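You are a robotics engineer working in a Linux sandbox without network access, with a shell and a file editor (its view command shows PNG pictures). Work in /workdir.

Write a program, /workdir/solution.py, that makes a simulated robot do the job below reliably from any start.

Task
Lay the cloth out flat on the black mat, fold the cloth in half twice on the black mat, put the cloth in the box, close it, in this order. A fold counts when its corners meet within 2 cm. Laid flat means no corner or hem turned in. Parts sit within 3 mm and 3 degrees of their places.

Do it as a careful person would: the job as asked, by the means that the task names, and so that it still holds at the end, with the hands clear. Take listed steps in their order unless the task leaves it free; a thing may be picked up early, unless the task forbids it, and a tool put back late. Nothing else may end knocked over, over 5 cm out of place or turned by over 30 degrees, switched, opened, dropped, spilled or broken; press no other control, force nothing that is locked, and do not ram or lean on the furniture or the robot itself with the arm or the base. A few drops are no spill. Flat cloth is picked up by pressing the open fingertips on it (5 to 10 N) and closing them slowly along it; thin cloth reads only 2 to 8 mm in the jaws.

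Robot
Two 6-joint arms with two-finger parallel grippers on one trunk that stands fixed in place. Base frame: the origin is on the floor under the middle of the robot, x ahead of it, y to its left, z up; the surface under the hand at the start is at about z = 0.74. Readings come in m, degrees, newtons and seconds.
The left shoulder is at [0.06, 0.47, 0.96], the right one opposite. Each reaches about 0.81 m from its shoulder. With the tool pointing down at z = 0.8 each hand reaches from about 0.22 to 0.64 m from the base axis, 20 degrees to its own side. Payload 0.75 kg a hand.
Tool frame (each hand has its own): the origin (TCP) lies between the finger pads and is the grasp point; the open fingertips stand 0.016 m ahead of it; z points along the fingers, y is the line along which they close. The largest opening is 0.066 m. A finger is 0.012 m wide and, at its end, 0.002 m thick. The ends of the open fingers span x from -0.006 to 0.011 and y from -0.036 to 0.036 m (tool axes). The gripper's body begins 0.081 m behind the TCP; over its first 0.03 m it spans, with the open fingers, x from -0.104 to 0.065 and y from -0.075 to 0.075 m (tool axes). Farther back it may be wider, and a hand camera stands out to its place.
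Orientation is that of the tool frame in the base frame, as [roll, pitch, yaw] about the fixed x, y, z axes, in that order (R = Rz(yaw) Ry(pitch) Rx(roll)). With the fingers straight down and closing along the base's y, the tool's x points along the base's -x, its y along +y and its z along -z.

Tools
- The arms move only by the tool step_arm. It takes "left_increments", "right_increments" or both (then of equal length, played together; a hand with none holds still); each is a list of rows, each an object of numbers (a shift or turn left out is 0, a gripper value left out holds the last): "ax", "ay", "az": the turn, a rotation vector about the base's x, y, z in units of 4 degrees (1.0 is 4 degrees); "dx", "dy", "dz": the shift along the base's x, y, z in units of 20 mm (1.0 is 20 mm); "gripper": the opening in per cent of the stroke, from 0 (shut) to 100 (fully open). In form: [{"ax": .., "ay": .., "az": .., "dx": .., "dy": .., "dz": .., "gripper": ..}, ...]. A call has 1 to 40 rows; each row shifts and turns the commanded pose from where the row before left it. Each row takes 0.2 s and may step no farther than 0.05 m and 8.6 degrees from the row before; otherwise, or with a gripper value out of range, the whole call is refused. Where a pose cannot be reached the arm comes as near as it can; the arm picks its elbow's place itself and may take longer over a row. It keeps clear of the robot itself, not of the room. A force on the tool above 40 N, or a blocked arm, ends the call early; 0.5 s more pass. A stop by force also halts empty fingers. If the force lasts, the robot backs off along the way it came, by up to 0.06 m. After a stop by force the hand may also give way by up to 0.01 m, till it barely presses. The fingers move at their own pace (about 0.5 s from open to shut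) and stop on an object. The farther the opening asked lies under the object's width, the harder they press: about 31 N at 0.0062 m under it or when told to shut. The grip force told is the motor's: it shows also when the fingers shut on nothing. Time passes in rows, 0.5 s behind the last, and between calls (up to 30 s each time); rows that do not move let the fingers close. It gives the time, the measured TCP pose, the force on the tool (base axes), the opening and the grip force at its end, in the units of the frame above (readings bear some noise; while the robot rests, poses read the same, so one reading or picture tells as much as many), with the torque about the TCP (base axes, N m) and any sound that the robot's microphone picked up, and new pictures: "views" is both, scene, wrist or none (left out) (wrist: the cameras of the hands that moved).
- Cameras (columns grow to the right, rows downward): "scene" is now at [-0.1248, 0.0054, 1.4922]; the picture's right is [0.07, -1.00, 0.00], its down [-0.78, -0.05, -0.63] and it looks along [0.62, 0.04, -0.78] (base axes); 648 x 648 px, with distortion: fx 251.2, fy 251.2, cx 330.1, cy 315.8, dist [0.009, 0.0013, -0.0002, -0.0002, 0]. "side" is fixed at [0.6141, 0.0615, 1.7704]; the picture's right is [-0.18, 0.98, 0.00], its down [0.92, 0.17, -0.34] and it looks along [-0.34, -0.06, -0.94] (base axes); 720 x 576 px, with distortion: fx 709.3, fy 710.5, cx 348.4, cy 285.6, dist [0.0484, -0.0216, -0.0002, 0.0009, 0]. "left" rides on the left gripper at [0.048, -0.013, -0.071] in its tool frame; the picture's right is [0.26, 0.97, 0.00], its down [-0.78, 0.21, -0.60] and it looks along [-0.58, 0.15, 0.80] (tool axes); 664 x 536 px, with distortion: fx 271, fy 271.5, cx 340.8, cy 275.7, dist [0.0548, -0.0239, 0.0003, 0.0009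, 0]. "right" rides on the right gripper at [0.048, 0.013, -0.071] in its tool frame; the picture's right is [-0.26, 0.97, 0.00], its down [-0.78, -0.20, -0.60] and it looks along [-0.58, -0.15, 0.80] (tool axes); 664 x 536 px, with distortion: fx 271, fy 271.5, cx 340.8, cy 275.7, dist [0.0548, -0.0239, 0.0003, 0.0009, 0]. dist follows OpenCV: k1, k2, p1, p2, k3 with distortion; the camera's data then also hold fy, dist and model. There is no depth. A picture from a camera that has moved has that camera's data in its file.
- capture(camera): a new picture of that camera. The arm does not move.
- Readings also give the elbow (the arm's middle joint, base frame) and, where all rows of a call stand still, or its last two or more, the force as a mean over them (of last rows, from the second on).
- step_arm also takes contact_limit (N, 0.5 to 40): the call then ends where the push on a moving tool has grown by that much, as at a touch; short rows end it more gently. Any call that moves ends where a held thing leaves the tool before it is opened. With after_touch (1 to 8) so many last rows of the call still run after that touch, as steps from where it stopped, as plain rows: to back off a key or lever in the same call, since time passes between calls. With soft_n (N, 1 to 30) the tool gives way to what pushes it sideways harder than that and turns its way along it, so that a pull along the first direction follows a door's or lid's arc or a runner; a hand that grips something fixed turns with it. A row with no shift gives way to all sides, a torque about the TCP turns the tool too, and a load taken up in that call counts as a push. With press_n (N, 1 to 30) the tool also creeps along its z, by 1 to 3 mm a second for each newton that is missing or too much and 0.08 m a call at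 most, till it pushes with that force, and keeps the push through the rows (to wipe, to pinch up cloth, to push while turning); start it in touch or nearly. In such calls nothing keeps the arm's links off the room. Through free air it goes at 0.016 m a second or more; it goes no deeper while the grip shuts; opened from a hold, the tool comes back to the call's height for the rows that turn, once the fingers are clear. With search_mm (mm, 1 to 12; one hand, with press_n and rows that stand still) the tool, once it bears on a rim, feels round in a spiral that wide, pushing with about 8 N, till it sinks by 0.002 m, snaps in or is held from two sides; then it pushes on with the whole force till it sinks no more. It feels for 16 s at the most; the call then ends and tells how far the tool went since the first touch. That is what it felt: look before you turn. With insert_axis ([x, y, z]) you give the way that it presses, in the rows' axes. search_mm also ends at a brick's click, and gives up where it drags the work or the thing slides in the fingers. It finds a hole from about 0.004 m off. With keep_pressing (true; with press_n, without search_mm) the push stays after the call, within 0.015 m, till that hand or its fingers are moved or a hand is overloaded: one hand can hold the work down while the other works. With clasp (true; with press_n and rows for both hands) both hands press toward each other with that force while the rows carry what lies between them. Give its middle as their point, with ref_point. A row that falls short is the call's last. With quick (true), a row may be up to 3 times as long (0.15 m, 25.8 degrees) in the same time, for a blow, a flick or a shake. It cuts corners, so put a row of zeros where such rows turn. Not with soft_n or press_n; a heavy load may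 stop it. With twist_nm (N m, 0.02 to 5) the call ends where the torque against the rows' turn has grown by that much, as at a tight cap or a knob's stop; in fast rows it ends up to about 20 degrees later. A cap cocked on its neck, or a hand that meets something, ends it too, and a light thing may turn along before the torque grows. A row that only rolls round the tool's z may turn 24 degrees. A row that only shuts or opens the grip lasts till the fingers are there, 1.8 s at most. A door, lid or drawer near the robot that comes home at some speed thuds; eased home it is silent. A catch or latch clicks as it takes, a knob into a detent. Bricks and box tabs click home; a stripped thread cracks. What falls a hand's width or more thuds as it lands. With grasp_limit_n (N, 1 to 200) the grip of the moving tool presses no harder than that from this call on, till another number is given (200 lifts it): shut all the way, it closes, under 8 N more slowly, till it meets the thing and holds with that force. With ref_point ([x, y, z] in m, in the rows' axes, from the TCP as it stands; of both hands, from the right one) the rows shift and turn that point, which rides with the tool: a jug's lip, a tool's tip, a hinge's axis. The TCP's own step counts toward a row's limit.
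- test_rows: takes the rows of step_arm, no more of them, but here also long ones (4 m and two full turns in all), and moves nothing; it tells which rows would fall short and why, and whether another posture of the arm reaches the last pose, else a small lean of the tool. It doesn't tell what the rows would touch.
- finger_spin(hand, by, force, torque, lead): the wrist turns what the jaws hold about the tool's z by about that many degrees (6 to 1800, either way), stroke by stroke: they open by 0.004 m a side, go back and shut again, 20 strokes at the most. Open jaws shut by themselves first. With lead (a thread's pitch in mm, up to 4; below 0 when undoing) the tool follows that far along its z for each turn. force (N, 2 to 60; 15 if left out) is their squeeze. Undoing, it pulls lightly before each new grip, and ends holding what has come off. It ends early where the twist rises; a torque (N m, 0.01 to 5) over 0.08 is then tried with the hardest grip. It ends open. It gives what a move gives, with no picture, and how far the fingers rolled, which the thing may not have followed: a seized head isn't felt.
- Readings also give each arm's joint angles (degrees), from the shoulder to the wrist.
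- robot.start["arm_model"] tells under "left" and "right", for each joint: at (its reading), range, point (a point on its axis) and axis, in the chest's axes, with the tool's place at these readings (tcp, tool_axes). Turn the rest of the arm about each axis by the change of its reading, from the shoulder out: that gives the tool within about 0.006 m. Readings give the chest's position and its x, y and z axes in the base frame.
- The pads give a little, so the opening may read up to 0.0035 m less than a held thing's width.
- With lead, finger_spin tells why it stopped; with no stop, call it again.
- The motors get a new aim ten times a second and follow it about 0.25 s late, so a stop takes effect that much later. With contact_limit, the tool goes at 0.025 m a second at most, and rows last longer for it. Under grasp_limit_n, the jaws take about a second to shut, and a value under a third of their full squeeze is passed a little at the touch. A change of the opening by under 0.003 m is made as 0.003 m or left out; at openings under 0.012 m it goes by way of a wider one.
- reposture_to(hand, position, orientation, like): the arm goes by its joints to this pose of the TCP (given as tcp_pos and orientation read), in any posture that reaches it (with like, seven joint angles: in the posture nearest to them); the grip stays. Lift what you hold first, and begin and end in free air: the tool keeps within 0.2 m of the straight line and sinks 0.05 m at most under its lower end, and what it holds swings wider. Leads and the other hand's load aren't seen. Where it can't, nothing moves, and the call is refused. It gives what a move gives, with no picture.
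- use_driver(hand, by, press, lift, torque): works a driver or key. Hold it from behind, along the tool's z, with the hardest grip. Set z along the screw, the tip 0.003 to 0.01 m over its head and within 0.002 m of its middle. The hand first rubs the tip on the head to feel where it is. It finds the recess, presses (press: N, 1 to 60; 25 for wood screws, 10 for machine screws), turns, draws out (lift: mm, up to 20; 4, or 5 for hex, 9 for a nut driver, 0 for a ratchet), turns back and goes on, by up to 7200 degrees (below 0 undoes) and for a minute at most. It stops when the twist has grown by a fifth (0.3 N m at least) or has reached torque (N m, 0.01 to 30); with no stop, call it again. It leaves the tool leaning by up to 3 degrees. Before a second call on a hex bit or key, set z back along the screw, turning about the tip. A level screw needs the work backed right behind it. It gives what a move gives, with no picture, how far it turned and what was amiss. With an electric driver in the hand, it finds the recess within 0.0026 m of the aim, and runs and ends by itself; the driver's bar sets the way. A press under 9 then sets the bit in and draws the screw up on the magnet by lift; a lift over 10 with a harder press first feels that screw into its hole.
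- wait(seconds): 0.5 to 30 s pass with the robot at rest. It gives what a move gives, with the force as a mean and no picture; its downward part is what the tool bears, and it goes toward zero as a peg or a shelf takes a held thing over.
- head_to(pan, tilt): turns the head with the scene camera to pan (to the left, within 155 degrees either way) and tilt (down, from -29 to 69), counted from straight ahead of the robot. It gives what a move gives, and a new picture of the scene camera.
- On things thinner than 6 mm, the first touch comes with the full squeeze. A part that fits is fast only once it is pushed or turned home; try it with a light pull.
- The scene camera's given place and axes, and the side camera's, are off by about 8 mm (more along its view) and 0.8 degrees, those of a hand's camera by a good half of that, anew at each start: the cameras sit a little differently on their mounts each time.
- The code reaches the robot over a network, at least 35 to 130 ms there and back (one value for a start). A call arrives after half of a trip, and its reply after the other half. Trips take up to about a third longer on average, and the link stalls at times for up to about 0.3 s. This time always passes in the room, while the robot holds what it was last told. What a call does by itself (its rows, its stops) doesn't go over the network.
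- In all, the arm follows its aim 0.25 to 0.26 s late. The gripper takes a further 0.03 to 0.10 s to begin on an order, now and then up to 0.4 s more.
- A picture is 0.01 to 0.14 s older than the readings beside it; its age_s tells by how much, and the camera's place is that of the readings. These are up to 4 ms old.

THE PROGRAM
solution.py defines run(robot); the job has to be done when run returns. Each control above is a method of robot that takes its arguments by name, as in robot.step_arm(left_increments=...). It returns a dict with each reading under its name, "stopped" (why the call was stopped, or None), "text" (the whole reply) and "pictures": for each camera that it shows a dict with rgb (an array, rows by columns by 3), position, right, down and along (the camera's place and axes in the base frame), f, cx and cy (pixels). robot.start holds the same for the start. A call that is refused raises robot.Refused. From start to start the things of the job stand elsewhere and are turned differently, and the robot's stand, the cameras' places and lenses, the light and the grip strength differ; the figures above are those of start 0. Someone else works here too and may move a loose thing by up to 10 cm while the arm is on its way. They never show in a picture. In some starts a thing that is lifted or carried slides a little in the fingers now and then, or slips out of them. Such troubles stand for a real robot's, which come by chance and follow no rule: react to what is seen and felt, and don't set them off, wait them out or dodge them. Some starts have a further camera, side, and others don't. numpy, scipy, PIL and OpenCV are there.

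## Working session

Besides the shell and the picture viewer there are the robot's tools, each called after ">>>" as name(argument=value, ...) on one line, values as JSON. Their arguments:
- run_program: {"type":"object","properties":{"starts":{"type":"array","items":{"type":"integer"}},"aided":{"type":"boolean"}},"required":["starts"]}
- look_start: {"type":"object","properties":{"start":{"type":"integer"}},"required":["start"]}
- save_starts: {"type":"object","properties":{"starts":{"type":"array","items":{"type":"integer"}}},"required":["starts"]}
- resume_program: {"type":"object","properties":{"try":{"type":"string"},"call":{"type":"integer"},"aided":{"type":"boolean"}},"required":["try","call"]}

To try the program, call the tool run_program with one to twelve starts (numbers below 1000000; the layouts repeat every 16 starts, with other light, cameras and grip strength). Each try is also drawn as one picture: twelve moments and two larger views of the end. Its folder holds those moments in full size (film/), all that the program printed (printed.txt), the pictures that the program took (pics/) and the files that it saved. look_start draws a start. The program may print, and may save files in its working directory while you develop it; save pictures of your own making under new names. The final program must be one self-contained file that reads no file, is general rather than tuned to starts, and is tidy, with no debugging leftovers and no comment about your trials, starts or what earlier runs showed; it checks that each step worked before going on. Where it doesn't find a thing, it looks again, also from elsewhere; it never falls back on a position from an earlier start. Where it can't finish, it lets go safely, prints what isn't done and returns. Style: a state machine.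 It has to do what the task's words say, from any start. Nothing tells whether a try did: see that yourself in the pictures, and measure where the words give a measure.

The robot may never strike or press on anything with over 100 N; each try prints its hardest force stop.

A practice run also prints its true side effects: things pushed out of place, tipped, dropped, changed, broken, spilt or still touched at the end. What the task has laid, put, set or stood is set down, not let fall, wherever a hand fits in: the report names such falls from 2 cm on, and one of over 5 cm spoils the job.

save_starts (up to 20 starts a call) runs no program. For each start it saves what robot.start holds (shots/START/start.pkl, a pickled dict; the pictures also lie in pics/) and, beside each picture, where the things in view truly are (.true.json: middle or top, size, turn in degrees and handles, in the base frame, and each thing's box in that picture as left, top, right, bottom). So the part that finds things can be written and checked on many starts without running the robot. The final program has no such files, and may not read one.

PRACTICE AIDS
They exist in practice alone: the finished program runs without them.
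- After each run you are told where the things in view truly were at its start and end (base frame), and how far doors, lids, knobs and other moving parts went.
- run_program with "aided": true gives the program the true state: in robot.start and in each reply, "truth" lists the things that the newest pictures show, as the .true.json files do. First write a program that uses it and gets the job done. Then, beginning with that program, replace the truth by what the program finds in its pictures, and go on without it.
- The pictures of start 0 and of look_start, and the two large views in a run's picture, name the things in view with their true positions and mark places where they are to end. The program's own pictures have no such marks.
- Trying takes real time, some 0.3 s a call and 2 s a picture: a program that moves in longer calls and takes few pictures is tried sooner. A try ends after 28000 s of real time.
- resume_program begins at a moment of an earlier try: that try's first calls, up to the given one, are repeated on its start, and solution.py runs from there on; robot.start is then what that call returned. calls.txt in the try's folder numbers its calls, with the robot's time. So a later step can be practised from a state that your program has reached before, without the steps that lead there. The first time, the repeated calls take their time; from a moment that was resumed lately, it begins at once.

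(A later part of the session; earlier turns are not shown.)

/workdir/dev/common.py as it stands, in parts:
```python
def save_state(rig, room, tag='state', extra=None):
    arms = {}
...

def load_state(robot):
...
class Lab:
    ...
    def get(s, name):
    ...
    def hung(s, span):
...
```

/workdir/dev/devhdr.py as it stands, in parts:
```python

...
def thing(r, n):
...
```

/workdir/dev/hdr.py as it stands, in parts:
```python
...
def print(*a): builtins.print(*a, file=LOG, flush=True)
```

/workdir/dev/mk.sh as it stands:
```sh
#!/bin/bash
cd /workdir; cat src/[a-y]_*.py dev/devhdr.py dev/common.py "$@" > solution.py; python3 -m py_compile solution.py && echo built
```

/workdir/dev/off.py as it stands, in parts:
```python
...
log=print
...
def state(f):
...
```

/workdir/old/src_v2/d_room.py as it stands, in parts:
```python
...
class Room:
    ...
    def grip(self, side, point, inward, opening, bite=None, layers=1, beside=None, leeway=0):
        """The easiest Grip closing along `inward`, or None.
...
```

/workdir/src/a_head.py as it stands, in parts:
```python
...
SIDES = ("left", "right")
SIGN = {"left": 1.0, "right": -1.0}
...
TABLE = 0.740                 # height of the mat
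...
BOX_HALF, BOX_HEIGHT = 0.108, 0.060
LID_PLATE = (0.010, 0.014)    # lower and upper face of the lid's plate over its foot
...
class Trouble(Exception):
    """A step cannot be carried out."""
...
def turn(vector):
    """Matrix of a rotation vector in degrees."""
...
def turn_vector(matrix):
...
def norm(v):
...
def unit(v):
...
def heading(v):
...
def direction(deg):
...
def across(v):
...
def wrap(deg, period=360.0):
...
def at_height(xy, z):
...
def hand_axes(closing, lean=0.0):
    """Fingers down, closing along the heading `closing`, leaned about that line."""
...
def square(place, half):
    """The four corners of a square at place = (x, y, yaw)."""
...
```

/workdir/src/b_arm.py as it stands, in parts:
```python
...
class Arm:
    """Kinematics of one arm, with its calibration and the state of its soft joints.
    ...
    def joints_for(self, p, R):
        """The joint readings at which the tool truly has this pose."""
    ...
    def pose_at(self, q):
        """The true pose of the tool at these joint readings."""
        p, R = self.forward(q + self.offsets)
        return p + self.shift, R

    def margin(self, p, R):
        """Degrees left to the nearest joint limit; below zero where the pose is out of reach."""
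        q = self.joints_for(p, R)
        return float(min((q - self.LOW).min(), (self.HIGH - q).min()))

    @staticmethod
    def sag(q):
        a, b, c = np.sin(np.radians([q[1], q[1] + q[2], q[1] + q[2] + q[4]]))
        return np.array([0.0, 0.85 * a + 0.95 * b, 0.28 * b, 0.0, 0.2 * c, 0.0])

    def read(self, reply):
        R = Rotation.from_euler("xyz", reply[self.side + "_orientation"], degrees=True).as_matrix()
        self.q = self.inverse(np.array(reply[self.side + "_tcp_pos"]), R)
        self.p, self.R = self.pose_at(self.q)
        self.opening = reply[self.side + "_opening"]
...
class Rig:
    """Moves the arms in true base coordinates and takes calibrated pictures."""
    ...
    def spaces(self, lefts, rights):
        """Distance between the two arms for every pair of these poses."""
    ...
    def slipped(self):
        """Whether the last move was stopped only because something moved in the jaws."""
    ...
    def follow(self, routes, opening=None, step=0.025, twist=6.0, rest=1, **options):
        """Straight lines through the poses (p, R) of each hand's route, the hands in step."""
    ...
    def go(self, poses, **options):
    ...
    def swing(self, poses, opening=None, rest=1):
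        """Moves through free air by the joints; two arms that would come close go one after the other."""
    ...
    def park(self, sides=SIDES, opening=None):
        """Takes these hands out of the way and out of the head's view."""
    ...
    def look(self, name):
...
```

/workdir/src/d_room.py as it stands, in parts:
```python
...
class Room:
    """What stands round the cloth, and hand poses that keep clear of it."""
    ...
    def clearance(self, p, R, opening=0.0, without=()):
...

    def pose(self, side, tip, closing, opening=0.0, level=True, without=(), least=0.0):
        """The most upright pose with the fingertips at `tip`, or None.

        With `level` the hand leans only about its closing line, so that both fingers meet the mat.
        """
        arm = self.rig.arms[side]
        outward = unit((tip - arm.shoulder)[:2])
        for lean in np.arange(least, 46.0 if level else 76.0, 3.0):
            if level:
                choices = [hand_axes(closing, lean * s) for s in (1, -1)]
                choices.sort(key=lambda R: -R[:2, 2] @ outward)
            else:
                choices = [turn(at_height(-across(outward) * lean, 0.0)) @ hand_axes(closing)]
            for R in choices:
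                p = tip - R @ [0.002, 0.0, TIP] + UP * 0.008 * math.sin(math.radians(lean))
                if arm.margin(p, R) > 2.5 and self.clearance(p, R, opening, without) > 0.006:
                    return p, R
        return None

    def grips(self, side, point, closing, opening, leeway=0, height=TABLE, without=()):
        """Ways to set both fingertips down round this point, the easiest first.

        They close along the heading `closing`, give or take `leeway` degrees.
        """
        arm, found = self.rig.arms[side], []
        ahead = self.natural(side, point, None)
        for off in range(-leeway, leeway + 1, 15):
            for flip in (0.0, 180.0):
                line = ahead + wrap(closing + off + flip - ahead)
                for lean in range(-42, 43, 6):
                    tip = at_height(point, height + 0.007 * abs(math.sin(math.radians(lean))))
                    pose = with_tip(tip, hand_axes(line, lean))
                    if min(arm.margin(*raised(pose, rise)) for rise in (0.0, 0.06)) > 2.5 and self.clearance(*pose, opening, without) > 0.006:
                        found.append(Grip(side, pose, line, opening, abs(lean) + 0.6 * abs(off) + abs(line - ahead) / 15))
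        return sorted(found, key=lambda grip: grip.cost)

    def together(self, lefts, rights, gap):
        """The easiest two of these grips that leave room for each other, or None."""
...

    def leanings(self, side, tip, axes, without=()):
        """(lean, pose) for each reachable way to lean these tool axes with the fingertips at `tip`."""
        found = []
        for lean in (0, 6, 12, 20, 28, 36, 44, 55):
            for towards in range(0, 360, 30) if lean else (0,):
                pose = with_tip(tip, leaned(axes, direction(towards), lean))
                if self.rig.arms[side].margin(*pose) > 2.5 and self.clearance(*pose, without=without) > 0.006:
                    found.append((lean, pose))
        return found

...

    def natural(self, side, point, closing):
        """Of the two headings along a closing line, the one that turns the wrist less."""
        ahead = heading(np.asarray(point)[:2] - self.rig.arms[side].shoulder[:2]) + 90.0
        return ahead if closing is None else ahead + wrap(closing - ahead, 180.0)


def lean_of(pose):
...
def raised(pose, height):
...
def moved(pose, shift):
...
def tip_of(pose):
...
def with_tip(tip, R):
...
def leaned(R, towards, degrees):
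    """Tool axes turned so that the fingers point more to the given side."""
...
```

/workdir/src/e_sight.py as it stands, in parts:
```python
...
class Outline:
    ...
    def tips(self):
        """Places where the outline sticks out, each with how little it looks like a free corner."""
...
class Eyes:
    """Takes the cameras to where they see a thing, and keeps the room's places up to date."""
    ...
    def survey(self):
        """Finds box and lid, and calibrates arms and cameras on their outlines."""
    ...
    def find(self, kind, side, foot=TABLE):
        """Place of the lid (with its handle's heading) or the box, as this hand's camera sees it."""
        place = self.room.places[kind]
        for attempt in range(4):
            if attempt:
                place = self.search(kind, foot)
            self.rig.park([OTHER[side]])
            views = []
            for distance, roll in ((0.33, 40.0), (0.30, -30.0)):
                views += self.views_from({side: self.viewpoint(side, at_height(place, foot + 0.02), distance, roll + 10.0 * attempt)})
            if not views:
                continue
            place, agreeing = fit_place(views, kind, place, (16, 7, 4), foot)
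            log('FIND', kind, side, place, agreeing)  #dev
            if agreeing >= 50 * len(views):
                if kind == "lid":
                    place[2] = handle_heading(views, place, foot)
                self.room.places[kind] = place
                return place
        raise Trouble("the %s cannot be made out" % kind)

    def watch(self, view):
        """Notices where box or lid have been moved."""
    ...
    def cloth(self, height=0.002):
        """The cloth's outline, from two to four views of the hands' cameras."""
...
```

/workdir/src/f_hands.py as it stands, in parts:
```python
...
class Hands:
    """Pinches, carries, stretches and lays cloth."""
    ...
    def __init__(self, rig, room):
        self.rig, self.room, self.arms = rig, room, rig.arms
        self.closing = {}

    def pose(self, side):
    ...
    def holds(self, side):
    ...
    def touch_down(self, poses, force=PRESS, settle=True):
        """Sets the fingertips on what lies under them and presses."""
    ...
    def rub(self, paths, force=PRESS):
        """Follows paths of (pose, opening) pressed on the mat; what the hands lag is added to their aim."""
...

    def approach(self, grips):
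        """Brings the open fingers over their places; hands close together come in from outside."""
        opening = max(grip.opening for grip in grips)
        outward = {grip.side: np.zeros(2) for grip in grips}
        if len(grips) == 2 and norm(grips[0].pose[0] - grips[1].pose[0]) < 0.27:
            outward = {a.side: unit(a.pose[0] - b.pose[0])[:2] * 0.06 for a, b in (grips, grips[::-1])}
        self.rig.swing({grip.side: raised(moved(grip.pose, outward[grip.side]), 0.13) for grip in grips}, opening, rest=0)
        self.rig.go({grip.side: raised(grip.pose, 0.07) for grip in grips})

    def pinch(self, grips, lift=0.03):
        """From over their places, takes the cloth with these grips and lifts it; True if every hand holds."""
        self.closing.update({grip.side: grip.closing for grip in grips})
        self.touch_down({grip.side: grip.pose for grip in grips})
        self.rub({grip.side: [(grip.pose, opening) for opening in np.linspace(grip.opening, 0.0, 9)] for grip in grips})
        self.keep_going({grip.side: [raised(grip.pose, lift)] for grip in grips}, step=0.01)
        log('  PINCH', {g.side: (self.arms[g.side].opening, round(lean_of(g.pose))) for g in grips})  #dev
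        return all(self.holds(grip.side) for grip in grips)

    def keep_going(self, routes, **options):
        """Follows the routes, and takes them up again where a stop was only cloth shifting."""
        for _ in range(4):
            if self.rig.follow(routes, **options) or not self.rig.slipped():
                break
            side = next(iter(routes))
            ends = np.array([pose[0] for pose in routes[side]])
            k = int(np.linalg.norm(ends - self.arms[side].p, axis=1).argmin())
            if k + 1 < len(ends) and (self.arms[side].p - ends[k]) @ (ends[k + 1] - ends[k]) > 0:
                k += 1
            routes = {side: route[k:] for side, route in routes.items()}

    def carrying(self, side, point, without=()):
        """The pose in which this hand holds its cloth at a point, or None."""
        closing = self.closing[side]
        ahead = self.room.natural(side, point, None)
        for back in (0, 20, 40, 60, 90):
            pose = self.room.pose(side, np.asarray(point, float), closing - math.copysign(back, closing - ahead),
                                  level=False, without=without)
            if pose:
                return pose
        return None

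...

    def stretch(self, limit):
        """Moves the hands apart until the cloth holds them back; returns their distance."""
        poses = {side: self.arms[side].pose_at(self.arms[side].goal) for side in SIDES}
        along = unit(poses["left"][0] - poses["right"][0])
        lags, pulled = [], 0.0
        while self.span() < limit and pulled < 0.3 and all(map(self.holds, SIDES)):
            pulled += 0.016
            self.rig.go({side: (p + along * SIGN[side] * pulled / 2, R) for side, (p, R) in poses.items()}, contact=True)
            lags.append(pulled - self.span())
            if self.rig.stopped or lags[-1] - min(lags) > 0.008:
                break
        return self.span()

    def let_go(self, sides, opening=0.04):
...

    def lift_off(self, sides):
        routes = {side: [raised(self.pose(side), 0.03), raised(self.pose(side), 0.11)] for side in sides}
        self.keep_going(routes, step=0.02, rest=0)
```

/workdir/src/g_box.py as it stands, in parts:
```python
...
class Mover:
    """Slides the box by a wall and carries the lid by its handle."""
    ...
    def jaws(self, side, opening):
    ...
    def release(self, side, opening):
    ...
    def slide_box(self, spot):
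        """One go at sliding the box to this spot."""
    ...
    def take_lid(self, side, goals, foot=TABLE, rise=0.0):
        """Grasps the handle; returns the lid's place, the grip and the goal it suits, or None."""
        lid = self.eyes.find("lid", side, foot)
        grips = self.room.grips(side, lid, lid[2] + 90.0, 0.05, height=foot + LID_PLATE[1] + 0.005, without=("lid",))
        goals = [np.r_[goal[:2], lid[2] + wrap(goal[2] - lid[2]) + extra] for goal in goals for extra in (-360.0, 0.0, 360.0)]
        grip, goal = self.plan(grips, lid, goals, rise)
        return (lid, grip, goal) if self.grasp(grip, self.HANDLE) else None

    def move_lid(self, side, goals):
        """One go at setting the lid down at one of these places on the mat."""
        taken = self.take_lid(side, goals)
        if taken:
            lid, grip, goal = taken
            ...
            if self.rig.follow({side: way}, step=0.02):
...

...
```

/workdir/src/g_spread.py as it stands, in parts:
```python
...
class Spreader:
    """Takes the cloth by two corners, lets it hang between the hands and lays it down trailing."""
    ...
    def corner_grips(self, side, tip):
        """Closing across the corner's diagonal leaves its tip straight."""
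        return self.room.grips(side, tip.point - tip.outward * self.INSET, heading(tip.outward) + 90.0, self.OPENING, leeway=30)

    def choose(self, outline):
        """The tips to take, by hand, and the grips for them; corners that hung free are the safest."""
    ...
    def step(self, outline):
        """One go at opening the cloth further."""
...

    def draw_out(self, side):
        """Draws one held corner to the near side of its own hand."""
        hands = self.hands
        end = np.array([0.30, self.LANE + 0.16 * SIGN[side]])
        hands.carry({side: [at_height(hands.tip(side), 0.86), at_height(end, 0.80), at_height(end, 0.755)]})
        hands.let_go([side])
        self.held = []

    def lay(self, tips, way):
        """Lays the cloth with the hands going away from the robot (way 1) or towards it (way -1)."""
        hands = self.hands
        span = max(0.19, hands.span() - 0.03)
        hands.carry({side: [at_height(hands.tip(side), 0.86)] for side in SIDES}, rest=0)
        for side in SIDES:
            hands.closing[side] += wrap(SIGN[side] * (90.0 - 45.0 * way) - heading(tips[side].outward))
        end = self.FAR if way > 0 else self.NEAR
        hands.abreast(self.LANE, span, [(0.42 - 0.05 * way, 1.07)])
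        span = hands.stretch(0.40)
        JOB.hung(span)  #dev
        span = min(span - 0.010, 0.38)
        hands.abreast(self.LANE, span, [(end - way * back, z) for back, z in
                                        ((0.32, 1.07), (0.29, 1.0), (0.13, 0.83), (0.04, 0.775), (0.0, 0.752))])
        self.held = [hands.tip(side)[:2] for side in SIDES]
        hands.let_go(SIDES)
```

View /workdir/view/m.png

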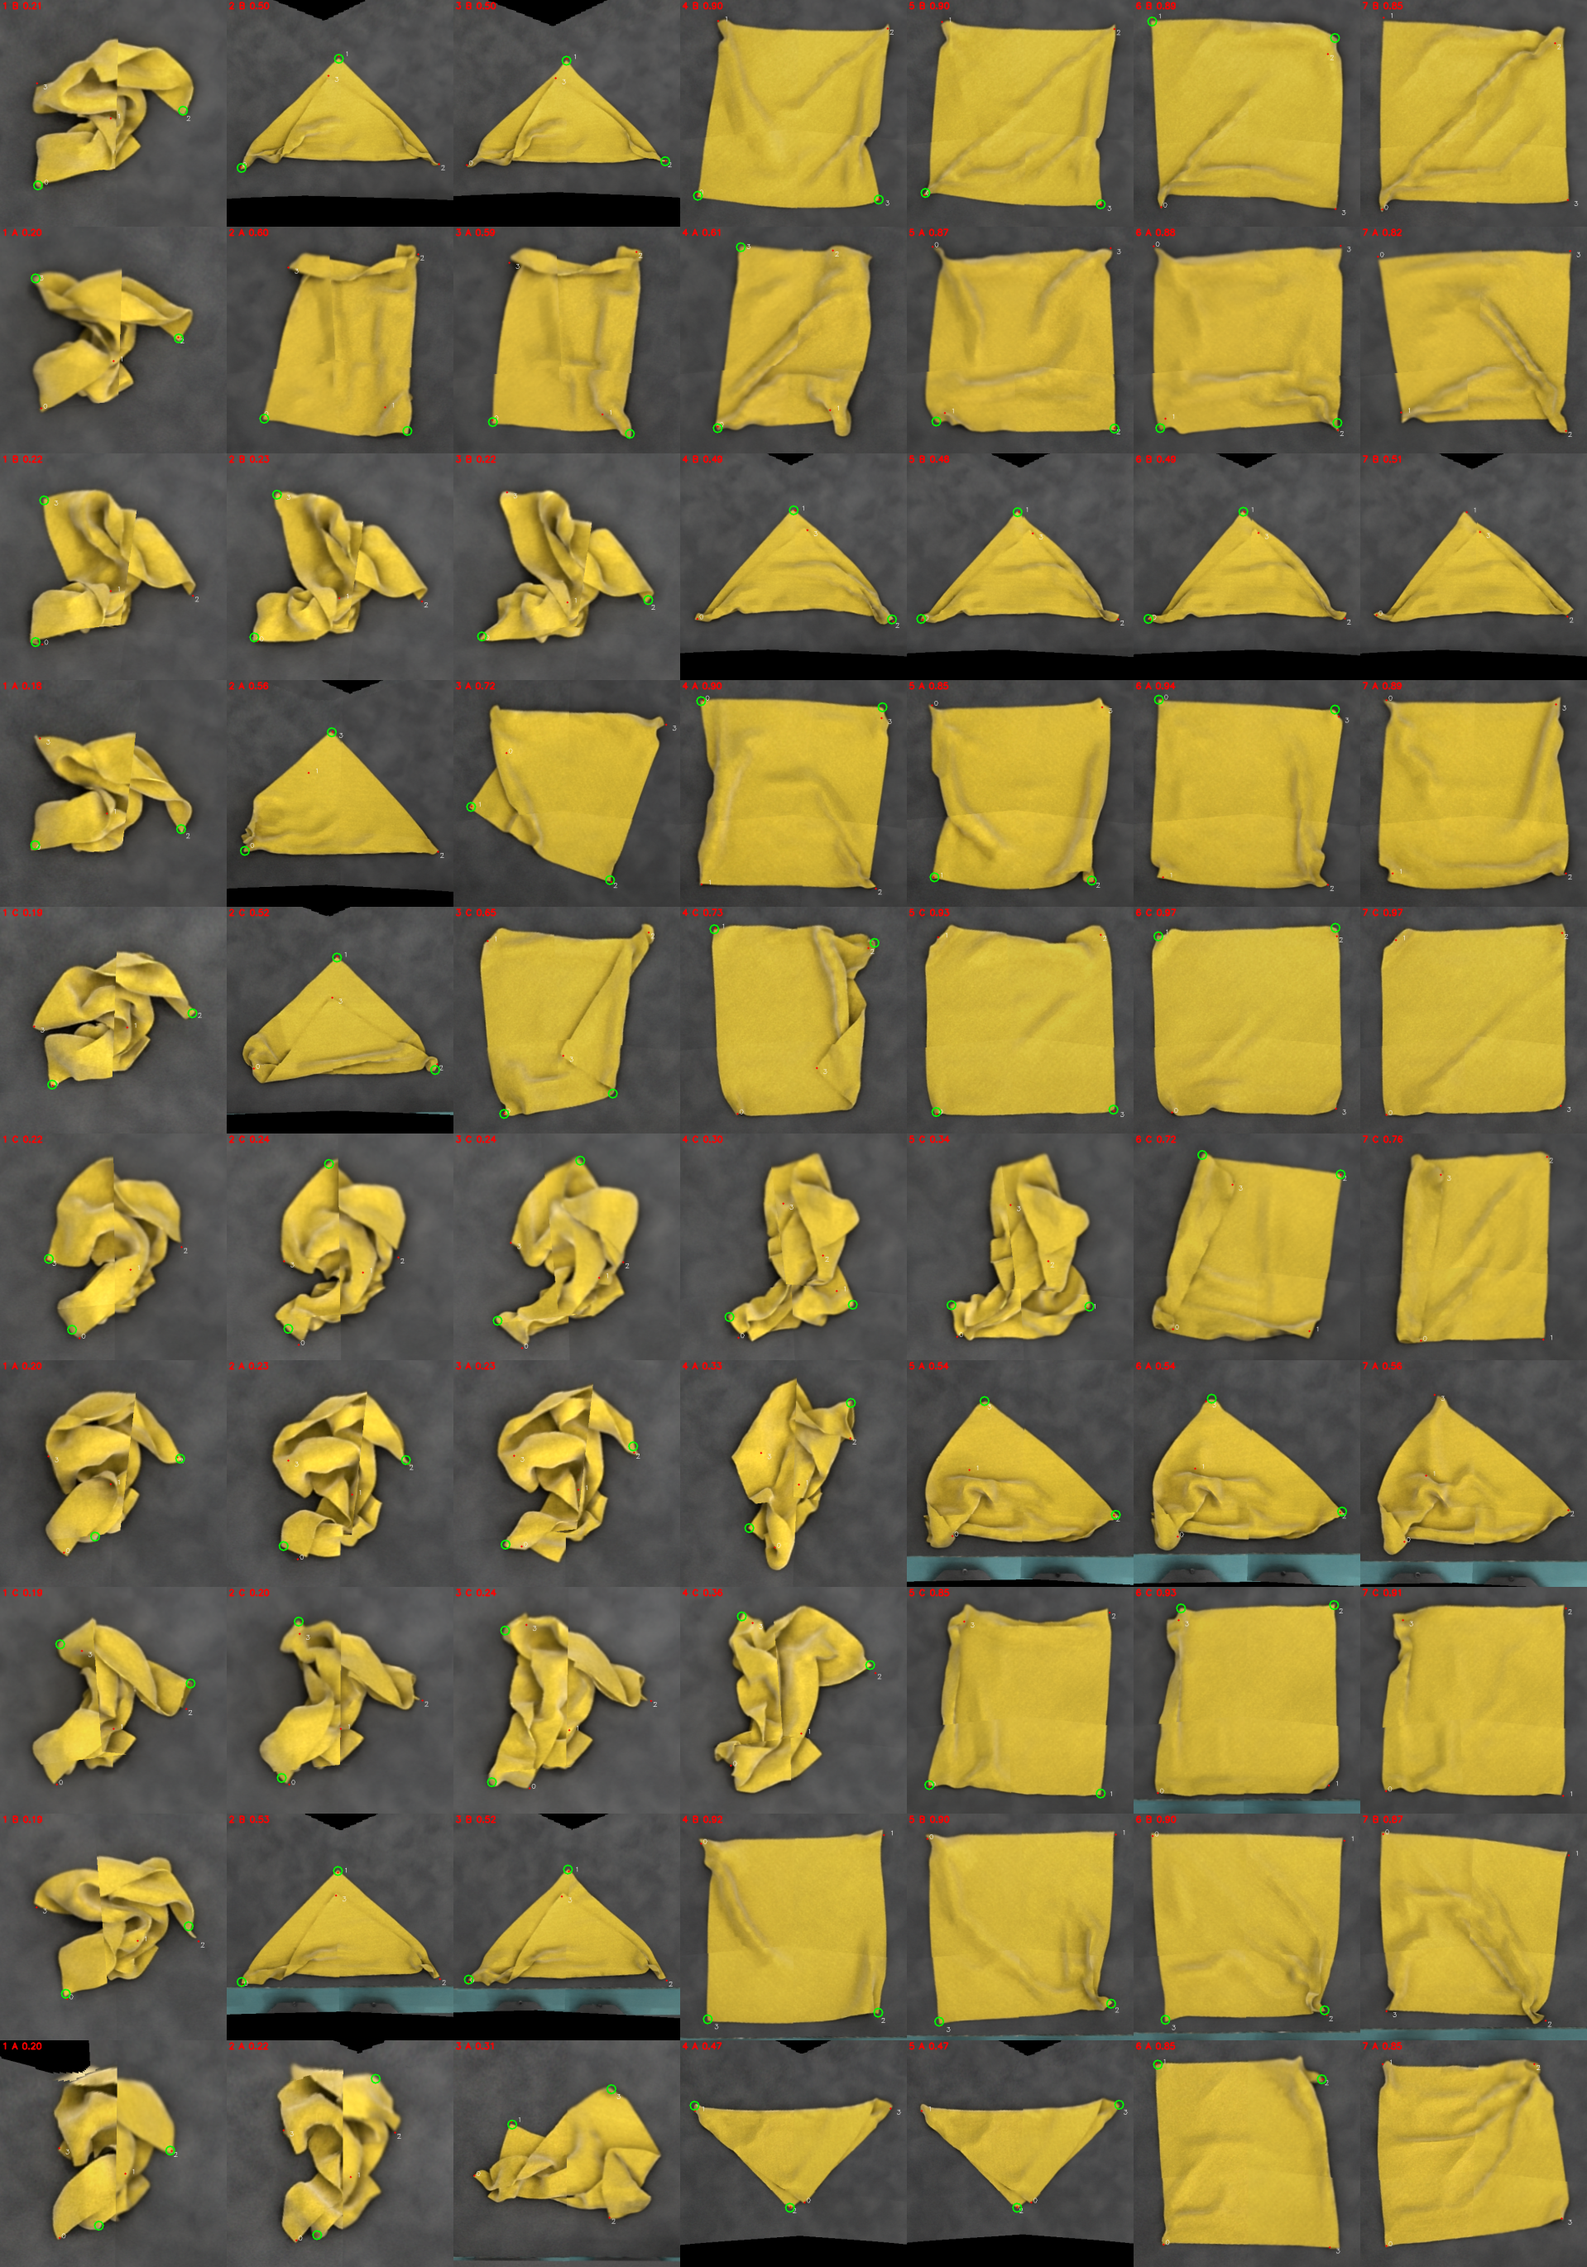

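```bash
cd /workdir; python3 - <<'P'
import re
p='src/d_room.py'; s=open(p).read()
a=s.index('    def pose(self, side, tip, closing'); b=s.index('    def grips(self')
s=s[:a]+s[b:]
a=s.index('    def leanings(self'); b=s.index('    def natural(self')
s=s[:a]+'''    def strain(self, poses, without=()):
        """By how many degrees and millimetres these poses come too near to each limit."""
        arms, broken = self.rig.arms, []
        for side, pose in poses.items():
            q = arms[side].joints_for(*pose)
            broken += [*(Arm.LOW + 3.0 - q), *(q - Arm.HIGH + 3.0), 1000 * arms[side].overreach(*pose),
                       1000 * (0.009 - self.clearance(*pose, without=without))]
        left, right = ([poses.get(side, (arms[side].p, arms[side].R))] for side in SIDES)
        return np.maximum(broken + [1000 * (0.014 - self.rig.spaces(left, right)[0, 0])], 0.0)

    def bend(self, wanted, last, without=()):
        """Poses with the fingertips where they are wanted, turned no more than reach and room demand."""
        def poses(x):
            return {side: with_tip(tip_of(wanted[side]), turn(w) @ last[side][1]) for side, w in zip(wanted, x.reshape(-1, 3))}

        def errors(x):
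            trial = poses(x)
            turns = [turn_vector(trial[side][1] @ wanted[side][1].T) for side in wanted]
            return np.r_[np.ravel(turns), 0.7 * x, 20.0 * self.strain(trial, without)]

        x = np.ravel([turn_vector(wanted[side][1] @ last[side][1].T) for side in wanted])
        if np.abs(x).max() > 15.0 or self.strain(wanted, without).any():
            x = least_squares(errors, np.zeros(len(x)), x_scale=10.0, ftol=1e-3, max_nfev=25).x
        if self.strain(poses(x), without).max() > 3.0:
            raise Trouble("the hands have no room or reach")
        return poses(x)

'''+s[b:]
open(p,'w').write(s)

p='src/b_arm.py'; s=open(p).read()
s=s.replace('''    @staticmethod
    def sag(q):''','''    def overreach(self, p, R):
        """How far the wrist would lie beyond the stretched arm."""
        return norm(p - self.shift - R[:, 2] * self.hand - self.shoulder) - self.upper - self.fore

    @staticmethod
    def sag(q):''')
open(p,'w').write(s)

p='src/e_sight.py'; s=open(p).read()
s=s.replace('agreeing >= 50 * len(views)','agreeing >= 38 * len(views)')
open(p,'w').write(s)

p='src/f_hands.py'; s=open(p).read()
a=s.index('    def approach(self'); b=s.index('    def stretch(self')
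s=s[:a]+'''    def approach(self, grips):
        """Brings the open fingers over their places; hands close together come in from outside."""
        poses = {grip.side: grip.pose for grip in grips}
        outward = {side: np.zeros(2) for side in poses}
        if len(grips) == 2 and norm(grips[0].pose[0] - grips[1].pose[0]) < 0.27:
            outward = {side: unit(pose[0] - self.arms[side].shoulder)[:2] * -0.05 for side, pose in poses.items()}
        high = self.room.bend({side: raised(moved(pose, outward[side]), 0.12) for side, pose in poses.items()}, poses)
        self.rig.swing(high, max(grip.opening for grip in grips), rest=0)
        self.rig.go({side: raised(pose, 0.05) for side, pose in poses.items()})

    def pinch(self, grips, lift=0.02):
        """From over their places, takes the cloth with these grips and lifts it; True if every hand holds."""
        self.touch_down({grip.side: grip.pose for grip in grips})
        self.rub({grip.side: [(grip.pose, opening) for opening in np.linspace(grip.opening, 0.0, 9)] for grip in grips})
        self.keep_going({grip.side: [raised(grip.pose, lift)] for grip in grips}, step=0.01)
        log('  PINCH', {g.side: (self.arms[g.side].opening, round(lean_of(g.pose))) for g in grips})  #dev
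        return all(self.holds(grip.side) for grip in grips)

    def keep_going(self, routes, **options):
        """Follows the routes, and takes them up again where a stop was only cloth shifting."""
        for _ in range(5):
            if self.rig.follow(routes, **options) or not self.rig.slipped():
                break
            offs = np.sum([[norm(p - self.arms[side].p) + 0.003 * norm(turn_vector(R @ self.arms[side].R.T)) for p, R in route]
                           for side, route in routes.items()], axis=0)
            routes = {side: route[min(int(offs.argmin()) + 1, len(route) - 1):] for side, route in routes.items()}

    def plan(self, ways, step=0.022, without=(), start=None):
        """Poses along ways = {side: [(fingertips, heading of the closing line)]}, as upright as may be."""
        last = start or {side: self.arms[side].pose_at(self.arms[side].goal) for side in ways}
        before, routes = dict(last), {side: [] for side in ways}
        for leg in zip(*ways.values()):
            after = {side: with_tip(np.asarray(tip, float), hand_axes(closing)) for side, (tip, closing) in zip(ways, leg)}
            moves = {side: (tip_of(after[side]) - tip_of(before[side]), turn_vector(after[side][1] @ before[side][1].T)) for side in ways}
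            count = math.ceil(max(max(norm(d) / step, norm(w) / 6.0, 1.0) for d, w in moves.values()))
            for t in np.arange(1, count + 1) / count:
                last = self.room.bend({side: with_tip(tip_of(before[side]) + d * t, turn(w * t) @ before[side][1])
                                       for side, (d, w) in moves.items()}, last, without)
                for side in ways:
                    routes[side].append(last[side])
            before = after
        return routes

    def carry(self, ways, step=0.022, without=(), **options):
        self.keep_going(self.plan(ways, step, without), step=0.04, twist=7.5, **options)

    def closing(self, side):
        return heading(self.arms[side].R[:, 1])

'''+s[b:]
s=s.replace("        self.closing = {}\n","")
open(p,'w').write(s)

p='src/g_spread.py'; s=open(p).read()
a=s.index('    def draw_out(self')
s=s[:a]+'''    def draw_out(self, side):
        """Draws one held corner to the near side of its own hand."""
        hands = self.hands
        end = np.array([0.30, self.LANE + 0.16 * SIGN[side]])
        hands.carry({side: [(point, hands.closing(side)) for point in (at_height(hands.tip(side), 0.86), at_height(end, 0.80), at_height(end, 0.755))]})
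        hands.let_go([side])
        self.held = []

    def lay(self, tips, way):
        """Lays the cloth with the hands going away from the robot (way 1) or towards it (way -1)."""
        hands = self.hands
        outward = {side: direction(SIGN[side] * (90.0 - 45.0 * way)) for side in SIDES}
        first = {side: hands.closing(side) for side in SIDES}
        twist = {side: wrap(heading(outward[side]) - heading(tips[side].outward)) for side in SIDES}
        closing = {side: first[side] + twist[side] for side in SIDES}
        span = max(min(hands.span(), 0.17), hands.span() - 0.03)
        start, end = 0.42 - 0.05 * way, self.FAR if way > 0 else self.NEAR
        line, middle = hands.tip("left") - hands.tip("right"), (hands.tip("left") + hands.tip("right")) / 2
        ways = {side: [(at_height(hands.tip(side), 0.84), first[side])] for side in SIDES}
        for t in np.linspace(0.25, 1.0, 4):
            point = at_height(middle[:2] + t * (np.array([start, self.LANE]) - middle[:2]), 0.84 + 0.23 * t)
            half = direction(heading(line) + t * wrap(90.0 - heading(line))) * span / 2
            for side in SIDES:
                ways[side].append((point + at_height(half, 0.0) * SIGN[side], first[side] + twist[side] * t))
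        hands.carry(ways)
        span = hands.stretch(0.40)
        JOB.hung(span)  #dev
        span = min(span - 0.010, 0.38)
        way_down = ((0.32, 1.07), (0.29, 1.0), (0.13, 0.83), (0.04, 0.78), (-0.005, 0.768))
        hands.carry({side: [((end - way * back, self.LANE + SIGN[side] * span / 2, z), closing[side]) for back, z in way_down] for side in SIDES})
        self.held = [hands.tip(side)[:2] for side in SIDES]
        hands.unpinch(outward, self.OPENING)
'''
open(p,'w').write(s)

p='src/f_hands.py'; s=open(p).read()
s=s.replace('''    def lift_off(self''','''    def unpinch(self, outward, opening, pull=0.012):
        """Sets the held cloth down and draws the pinched pleats flat with the outer fingers."""
        poses = {}
        for side, way in outward.items():
            R = self.arms[side].R
            level = turn(at_height(across(unit(R[:2, 1])) * math.degrees(math.asin(R[2, 1])), 0.0)) @ R
            tip = at_height(self.tip(side)[:2] - way * 0.008, TABLE + 0.003 + 0.007 * math.sin(math.radians(lean_of((None, level)))))
            poses[side] = with_tip(tip, level)
        if self.room.strain(poses).max() > 3.0:
            return self.let_go(list(outward))
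        self.keep_going({side: [pose] for side, pose in poses.items()}, step=0.005, contact=True)
        self.touch_down(poses, 6.0, settle=False)
        paths = {}
        for side, way in outward.items():
            line = unit(poses[side][1][:2, 1])
            line *= np.sign(line @ way)
            paths[side] = [(moved(poses[side], line * opening * t / 2), opening * t) for t in np.linspace(0, 1, 9)]
            paths[side] += [(moved(paths[side][-1][0], way * pull * t), opening) for t in np.linspace(0.25, 1, 4)]
        self.rub(paths, 6.0)
        self.lift_off(list(outward))

    def lift_off(self''')
s=s.replace('''        routes = {side: [raised(self.pose(side), 0.03), raised(self.pose(side), 0.11)] for side in sides}
        self.keep_going(routes, step=0.02, rest=0)''','''        poses = {side: self.pose(side) for side in sides}
        high = self.room.bend({side: raised(pose, 0.10) for side, pose in poses.items()}, poses)
        self.keep_going({side: [raised(pose, 0.03), high[side]] for side, pose in poses.items()}, step=0.02, rest=0)''')
open(p,'w').write(s)
P
cat > /tmp/t1.py <<'P'
exec(open('/workdir/dev/off.py').read())
import time
rig,room=state('/workdir/runs/056_start6/s5.pkl')
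for a in rig.arms.values(): a.push=0
# level check
R=leaned(hand_axes(30,10),direction(30),8)
level = turn(at_height(across(unit(R[:2, 1])) * math.degrees(math.asin(R[2, 1])), 0.0)) @ R
print(R[2,1],level[2,1])
H=Hands(rig,room)
for span in (0.1,0.16,0.28):
  for c in (45,135,-45):
    t=time.time()
    st={s:with_tip(np.array([0.4,SIGN[s]*0.15,0.8]),hand_axes(90)) for s in SIDES}
    try:
        r=H.plan({s:[((0.3,SIGN[s]*span/2,1.07),90+SIGN[s]*(c-90)),((0.58,SIGN[s]*span/2,0.76),90+SIGN[s]*(c-90))] for s in SIDES},start=st)
        print(span,c,round(time.time()-t,1),[round(lean_of(p)) for p in r['left']][::3],[round(heading(p[1][:,1])) for p in r['left']][::3])
    except Trouble as e: print(span,c,e)
M=Mover(rig,room,None)
lid=np.array([0.639,-0.273,11.]); room.places['lid']=lid
for yaw in (11,101):
    lid[2]=yaw
    g=room.grips('right',lid,lid[2]+90,0.05,height=TABLE+LID_PLATE[1]+0.005,without=('lid',)); print(yaw,[(round(x.closing),round(lean_of(x.pose))) for x in g])
P
python3 /tmp/t1.py; tail -5 runs/056_start13/log.txt | dev/lg
```

```text
0.13917310096006544 1.148422844547139e-17
0.1 45 the hands have no room or reach
0.1 135 the hands have no room or reach
0.1 -45 the hands have no room or reach
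0.16 45 the hands have no room or reach
0.16 135 the hands have no room or reach
0.16 -45 the hands have no room or reach
0.28 45 0.2 [0, 0, 0, 0, 0, 0, 0, 0, 0, 0, 0] [87, 77, 68, 58, 48, 45, 45, 45, 45, 45, 45]
0.28 135 0.2 [0, 0, 0, 0, 0, 0, 0, 0, 0, 0, 0] [93, 103, 112, 122, 132, 135, 135, 135, 135, 135, 135]
0.28 -45 0.2 [0, 0, 0, 0, 0, 0, 0, 0, 0, 0, 0, 0, 0, 0] [84, 67, 49, 31, 14, -4, -22, -39, -45, -45, -45, -45, -45, -45]
11 [(101, 12), (101, 18), (101, 24), (101, 30), (101, 36), (281, 36)]
101 []
SURVEY {'lid': [0.6385, -0.2731, 11.1456], 'box': [0.5243, 0.276 , 13.4905]} [1 1 1 1 1 1 1 1 1 1 1 1 1 1 1 1 1 1 1 1]
STYLE 2
FIND lid right [ 0.6386 -0.2733 11.2803] 119
```

```bash
cd /workdir; cat > /tmp/t2.py <<'P'
exec(open('/workdir/dev/off.py').read())
import time
rig,room=state('/workdir/runs/056_start6/s5.pkl')
last={s:with_tip(np.array([0.35,SIGN[s]*0.12,0.95]),hand_axes(90)) for s in SIDES}
for span in np.arange(0.24,0.05,-0.015):
    w={s:with_tip(np.array([0.35,SIGN[s]*span/2,0.95]),hand_axes(90+SIGN[s]*-20)) for s in SIDES}
    t=time.time()
    try: last=room.bend(w,last)
    except Trouble as e: print(span,e, room.strain(w).round(1)); break
    print(round(span,3),round(time.time()-t,2),[round(lean_of(p)) for p in last.values()],[round(heading(p[1][:,1])) for p in last.values()],room.strain(last).max().round(2), rig.spaces([last['left']],[last['right']]))
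P
python3 /tmp/t2.py
```

```text
0.24 0.03 [0, 0] [77, 103] 0.0 [[0.0758]]
0.225 0.0 [0, 0] [70, 110] 0.0 [[0.0637]]
0.21 0.0 [0, 0] [70, 110] 0.0 [[0.0487]]
0.195 0.0 [0, 0] [70, 110] 0.0 [[0.0337]]
0.18 0.0 [0, 0] [70, 110] 0.0 [[0.0187]]
0.165 0.05 [3, 3] [70, 110] 0.01 [[0.014]]
0.15 0.05 [7, 7] [69, 111] 0.01 [[0.014]]
0.135 0.04 [11, 11] [68, 112] 0.02 [[0.014]]
0.12 0.03 [15, 15] [67, 113] 0.02 [[0.014]]
0.105 0.04 [18, 18] [66, 114] 0.03 [[0.014]]
0.09 0.03 [22, 22] [65, 115] 0.01 [[0.014]]
0.075 0.03 [28, 28] [60, 120] 0.15 [[0.0138]]
0.06 0.03 [41, 41] [51, 129] 0.22 [[0.0138]]
```

```bash
cd /workdir; cat > /tmp/t2.py <<'P'
exec(open('/workdir/dev/off.py').read())
import time
rig,room=state('/workdir/runs/056_start6/s5.pkl')
for span in (0.1,0.28):
  last={s:with_tip(np.array([0.3,SIGN[s]*0.1,1.07]),hand_axes(90)) for s in SIDES}
  for t in np.linspace(0,1,20):
    w={s:with_tip(np.array([0.3+0.3*t,SIGN[s]*span/2,1.07-0.31*t]),hand_axes(90+SIGN[s]*-45)) for s in SIDES}
    t0=time.time()
    try: last=room.bend(w,last)
    except Trouble as e: print(span,e, room.strain(w).round(1)); break
    print(round(t,3),round(time.time()-t0,2),[round(lean_of(p)) for p in last.values()],[round(heading(p[1][:,1])) for p in last.values()],room.strain(last).max().round(2), rig.spaces([last['left']],[last['right']]), rig.arms['left'].joints_for(*last['left']).round())
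P
python3 /tmp/t2.py
```

```text
0.0 0.15 [17, 20] [91, 112] 0.04 [[0.014]] [-53.  47.  22. -18. 115. -63.]
0.053 0.09 [17, 20] [81, 120] 0.08 [[0.0139]] [-52.  49.  22. -18. 113. -51.]
0.105 0.04 [17, 20] [81, 120] 0.07 [[0.0139]] [-50.  51.  22. -18. 112. -49.]
0.158 0.08 [17, 20] [81, 121] 0.06 [[0.0139]] [-49.  53.  20. -17. 111. -47.]
0.211 0.04 [17, 20] [80, 121] 0.07 [[0.0139]] [-48.  56.  18. -17. 111. -45.]
0.263 0.07 [17, 20] [80, 121] 0.07 [[0.0139]] [-47.  60.  14. -17. 112. -44.]
0.316 0.06 [18, 20] [77, 123] 0.08 [[0.0139]] [-45.  64.   9. -17. 112. -40.]
0.368 0.09 [17, 20] [72, 126] 0.04 [[0.014]] [-44.  66.   9. -17. 109. -33.]
0.421 0.09 [16, 18] [60, 134] 0.05 [[0.0139]] [-43.  65.  13. -16. 104. -18.]
0.474 0.07 [16, 17] [52, 136] 0.02 [[0.014]] [-42.  69.   9. -16. 103. -10.]
0.526 0.14 [15, 17] [52, 136] 0.02 [[0.014]] [-41.  69.  12. -15.  99.  -8.]
0.579 0.12 [17, 16] [52, 135] 0.03 [[0.014]] [-40.  72.   9. -17.  97.  -7.]
0.632 0.09 [16, 17] [53, 135] 0.02 [[0.014]] [-39.  74.   9. -15.  94.  -7.]
0.684 0.09 [16, 17] [53, 135] 0.01 [[0.014]] [-38.  75.  11. -15.  89.  -5.]
0.737 0.11 [17, 17] [53, 134] 0.01 [[0.014]] [-38.  75.  14. -15.  83.  -3.]
0.1 the hands have no room or reach [ 0.   0.   8.7  0.   0.   0.   0.   8.1  0.   0.   0.   0.  37.3  0.   0.   0.   8.3  0.   0.   0.   0.   8.1  0.   0.   0.   0.  43.3  0.  64. ]
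0.0 0.04 [0, 0] [60, 120] 0.0 [[0.1256]] [-54.  22.  60.   0.  98. -27.]
0.053 0.0 [0, 0] [45, 135] 0.0 [[0.098]] [-53.  24.  60.   0.  95. -10.]
0.105 0.0 [0, 0] [45, 135] 0.0 [[0.098]] [-51.  26.  61.   0.  93.  -8.]
0.158 0.0 [0, 0] [45, 135] 0.0 [[0.098]] [-49.  28.  61.   0.  90.  -7.]
0.211 0.0 [0, 0] [45, 135] 0.0 [[0.098]] [-48.  30.  61.   0.  88.  -5.]
0.263 0.0 [0, 0] [45, 135] 0.0 [[0.098]] [-46.  32.  61.   0.  86.  -4.]
0.316 0.0 [0, 0] [45, 135] 0.0 [[0.098]] [-45.  35.  60.   0.  85.  -3.]
0.368 0.0 [0, 0] [45, 135] 0.0 [[0.098]] [-44.  37.  58.   0.  83.  -1.]
0.421 0.0 [0, 0] [45, 135] 0.0 [[0.098]] [-42.  40.  57.   0.  82.   0.]
0.474 0.0 [0, 0] [45, 135] 0.0 [[0.098]] [-41.  43.  55.   0.  81.   1.]
0.526 0.0 [0, 0] [45, 135] 0.0 [[0.098]] [-40.  47.  52.   0.  80.   2.]
0.579 0.0 [0, 0] [45, 135] 0.0 [[0.098]] [-39.  50.  49.   0.  80.   4.]
0.632 0.0 [0, 0] [45, 135] 0.0 [[0.098]] [-38.  54.  45.   0.  80.   5.]
0.684 0.0 [0, 0] [45, 135] 0.0 [[0.098]] [-37.  58.  41.   0.  80.   6.]
0.737 0.0 [0, 0] [45, 135] 0.0 [[0.098]] [-36.  63.  35.   0.  81.   6.]
0.789 0.0 [0, 0] [45, 135] 0.0 [[0.098]] [-35.  68.  28.   0.  83.   7.]
0.842 0.05 [0, 2] [45, 135] 0.0 [[0.1009]] [-34.  75.  19.   0.  86.   8.]
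0.895 0.09 [4, 6] [45, 135] 0.01 [[0.1109]] [-33.  75.  22.   0.  79.   9.]
0.28 the hands have no room or reach [ 0.   0.   8.7  0.   0.   0.   0.  12.4  0.   0.   0.   0.  16.3  0.   0.   0.   8.3  0.   0.   0.   0.  12.3  0.   0.   0.   0.  23.6  0.   0. ]
```

```bash
cd /workdir; python3 - <<'P'
p='src/b_arm.py'; s=open(p).read()
a=s.index('    def overreach('); b=s.index('    @staticmethod\n    def sag')
s=s[:a]+'''    def strain(self, p, R):
        """By how many degrees, or for the reach millimetres, this pose comes too near to each limit."""
        q = self.joints_for(p, R)
        w = p - self.shift - R[:, 2] * self.hand - self.shoulder
        wrist = np.array([w[2], norm(w[:2])])
        elbow = self.upper * direction(min(self.HIGH[1] + self.offsets[1] - 4.0, heading(wrist) - 8.0))
        return [*np.delete(self.LOW + 3.0 - q, 2), *np.delete(q - self.HIGH + 3.0, 1), 1000 * (norm(wrist - elbow) - self.fore)]

'''+s[b:]
open(p,'w').write(s)
p='src/d_room.py'; s=open(p).read()
s=s.replace('''            q = arms[side].joints_for(*pose)
            broken += [*(Arm.LOW + 3.0 - q), *(q - Arm.HIGH + 3.0), 1000 * arms[side].overreach(*pose),
                       1000 * (0.009 - self.clearance(*pose, without=without))]
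''','''            broken += arms[side].strain(*pose) + [1000 * (0.009 - self.clearance(*pose, without=without))]
''')
open(p,'w').write(s)
P
python3 /tmp/t2.py | cut -c1-130 | awk 'NR%2==0'; python3 /tmp/t1.py
```

```text
0.053 0.08 [17, 20] [84, 118] 0.03 [[0.014]] [-52.  49.  22. -18. 113. -54.]
0.158 0.04 [17, 20] [79, 122] 0.07 [[0.0139]] [-49.  53.  21. -17. 111. -46.]
0.263 0.11 [17, 20] [76, 124] 0.06 [[0.0139]] [-47.  59.  17. -17. 109. -40.]
0.368 0.1 [16, 18] [61, 133] 0.04 [[0.014]] [-44.  59.  22. -16. 101. -20.]
0.474 0.05 [15, 17] [53, 135] 0.02 [[0.014]] [-42.  61.  25. -15.  93.  -9.]
0.579 0.06 [15, 17] [53, 135] 0.02 [[0.014]] [-40.  68.  16. -15.  92.  -7.]
0.684 0.04 [16, 17] [53, 134] 0.01 [[0.014]] [-38.  72.  16. -15.  85.  -5.]
0.789 0.05 [18, 16] [53, 133] 0.02 [[0.014]] [-37.  74.  20. -14.  75.  -1.]
0.895 0.04 [21, 22] [49, 133] 0.01 [[0.014]] [-38.  74.  26.  -8.  60.   3.]
1.0 0.06 [30, 33] [47, 133] 0.07 [[0.0228]] [-38.  74.  36.  -1.  40.   4.]
0.053 0.0 [0, 0] [45, 135] 0.0 [[0.098]] [-53.  24.  60.   0.  95. -10.]
0.158 0.0 [0, 0] [45, 135] 0.0 [[0.098]] [-49.  28.  61.   0.  90.  -7.]
0.263 0.0 [0, 0] [45, 135] 0.0 [[0.098]] [-46.  32.  61.   0.  86.  -4.]
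0.368 0.0 [0, 0] [45, 135] 0.0 [[0.098]] [-44.  37.  58.   0.  83.  -1.]
0.474 0.0 [0, 0] [45, 135] 0.0 [[0.098]] [-41.  43.  55.   0.  81.   1.]
0.579 0.0 [0, 0] [45, 135] 0.0 [[0.098]] [-39.  50.  49.   0.  80.   4.]
0.684 0.0 [0, 0] [45, 135] 0.0 [[0.098]] [-37.  58.  41.   0.  80.   6.]
0.789 0.0 [0, 0] [45, 135] 0.0 [[0.098]] [-35.  68.  28.   0.  83.   7.]
0.895 0.03 [5, 6] [45, 135] 0.01 [[0.1124]] [-33.  74.  24.   0.  77.   9.]
1.0 0.03 [14, 16] [45, 135] 0.01 [[0.1363]] [-32.  74.  31.   0.  61.  11.]
0.13917310096006544 1.148422844547139e-17
0.1 45 0.9 [0, 0, 0, 3, 13, 17, 17, 17, 17, 17, 18] [87, 77, 68, 58, 53, 51, 51, 51, 51, 51, 49]
0.1 135 0.8 [0, 0, 0, 2, 10, 12, 12, 12, 12, 12, 15] [93, 103, 112, 122, 134, 140, 140, 140, 140, 140, 137]
0.1 -45 1.4 [0, 0, 0, 0, 10, 17, 20, 19, 17, 17, 17, 17, 17, 18] [84, 67, 49, 35, 19, 0, -20, -40, -49, -51, -51, -51, -51, -49]
0.16 45 0.6 [0, 0, 0, 0, 3, 6, 6, 6, 6, 6, 10] [87, 77, 68, 58, 51, 48, 48, 48, 48, 48, 46]
0.16 135 0.3 [0, 0, 0, 0, 0, 0, 0, 0, 0, 0, 10] [93, 103, 112, 122, 132, 135, 135, 135, 135, 135, 135]
0.16 -45 1.4 [0, 0, 0, 0, 3, 9, 10, 9, 7, 6, 6, 6, 6, 10] [84, 67, 49, 31, 17, 0, -19, -38, -47, -48, -48, -48, -48, -46]
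0.28 45 0.2 [0, 0, 0, 0, 0, 0, 0, 0, 0, 0, 1] [87, 77, 68, 58, 48, 45, 45, 45, 45, 45, 45]
0.28 135 0.2 [0, 0, 0, 0, 0, 0, 0, 0, 0, 0, 0] [93, 103, 112, 122, 132, 135, 135, 135, 135, 135, 135]
0.28 -45 0.2 [0, 0, 0, 0, 0, 0, 0, 0, 0, 0, 0, 0, 0, 0] [84, 67, 49, 31, 14, -4, -22, -39, -45, -45, -45, -45, -45, -45]
11 [(101, 12), (101, 18), (101, 24), (101, 30), (101, 36), (281, 36)]
101 []
```

```bash
cd /workdir; python3 - <<'P'
p='src/g_box.py'; s=open(p).read()
s=s.replace('''        goals = [np.r_[goal[:2], lid[2] + wrap(goal[2] - lid[2]) + extra] for goal in goals for extra in (-360.0, 0.0, 360.0)]
''','''        if not grips:
            return self.draw_lid(side, lid)
        goals = [np.r_[goal[:2], lid[2] + wrap(goal[2] - lid[2]) + extra] for goal in goals for extra in (-360.0, 0.0, 360.0)]
''')
s=s.replace('''    def move_lid(self''','''    def draw_lid(self, side, lid):
        """Draws a lid that lies too far off for a level grip nearer, with the jaws loosely round its handle."""
        rig = self.rig
        wanted = {side: with_tip(at_height(lid, TABLE + LID_PLATE[1] + 0.014), hand_axes(self.room.natural(side, lid, lid[2] + 90.0)))}
        pose = self.room.bend(wanted, wanted, without=("lid",))[side]
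        shift = unit(rig.arms[side].shoulder[:2] - lid[:2]) * 0.08
        rig.swing(self.room.bend({side: raised(pose, 0.10)}, {side: pose}), 0.05, rest=0)
        if rig.follow({side: [raised(pose, 0.035), pose]}, step=0.01):
            self.jaws(side, 0.026)
            rig.go({side: moved(pose, shift)}, step=0.012, contact=True)
            self.room.places["lid"] = lid + np.r_[shift, 0.0]
        self.release(side, 0.05)

    def move_lid(self''')
open(p,'w').write(s)
p='src/g_spread.py'; s=open(p).read()
s=s.replace('''        """Closing across the corner's diagonal leaves its tip straight."""
        return self.room.grips(side, tip.point - tip.outward * self.INSET, heading(tip.outward) + 90.0, self.OPENING, leeway=30)''','''        """Both fingers come down on the corner's diagonal, so that its tip stays out of the jaws."""
        return self.room.grips(side, tip.point - tip.outward * self.INSET, heading(tip.outward), self.OPENING, leeway=30)''')
open(p,'w').write(s)
P
cat > dev/base.py <<'P'
def setup(robot, resume=False):
    global JOB, rig, room, L, E, H, S, M, EXTRA
    if resume: rig, room, EXTRA = load_state(robot)
    else: rig = Rig(robot); room = Room(rig)
    JOB = L = Lab(rig, room)
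    E = Eyes(rig, room); H = Hands(rig, room); S = Spreader(rig, room, E, H); M = Mover(rig, room, E)

def clear():
    for _ in range(5):
        if square(room.places['lid'], BOX_HALF)[:, 1].max() < -0.30: break
        M.move_lid('right', [np.array([0.36, -0.47, 90.0 * k]) for k in range(4)]); rig.park(); E.watch(rig.look('scene'))
    for _ in range(4):
        if square(room.places['box'], BOX_HALF)[:, 1].min() > 0.225: break
        M.slide_box(np.array([0.41, 0.39])); rig.park(); E.watch(rig.look('scene'))
    log('CLEARED', room.places, L.get('box lid'), L.get('cloth box'))
P
cat > dev/e35.py <<'P'
def run(robot):
    setup(robot); E.survey(); style = int(abs(robot.start['left_tcp_pos'][0]) * 1e4) % 3
    log('STYLE', style); L.text = ['D1', 'D2', 'E'][style]
    clear()
    if style == 0: S.INSET, S.OPENING = 0.030, 0.036
    if style == 1: S.INSET, S.OPENING = 0.040, 0.040
    if style == 2:
        S.INSET, S.OPENING = 0.032, 0.036; choose = S.choose
        def along(o):
            tips, grips = choose(o)
            if len(grips) == 2:
                line = tips["left"].point - tips["right"].point
                way = 1.0 if (o.middle - tips["left"].point) @ across(line) > 0 else -1.0
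                opts = []
                for k in SIDES:
                    hem = direction(heading(tips[k].outward) + 45 * SIGN[k] * way); other = direction(heading(tips[k].outward) - 45 * SIGN[k] * way)
                    opts.append(room.grips(k, tips[k].point - hem * 0.028 - other * 0.010, heading(hem), S.OPENING, leeway=15))
                grips = room.together(*opts, 0.04) or grips
            return tips, grips
        S.choose = along
    for it in range(7):
        o = E.cloth(); save_state(rig, room, 's%d' % it, S.held)
        if it == 6: break
        try: S.step(o)
        except Trouble as e:
            log('TROUBLE', e); H.let_go(SIDES)
P
dev/mk.sh dev/base.py dev/e35.py
```

```text
built
```

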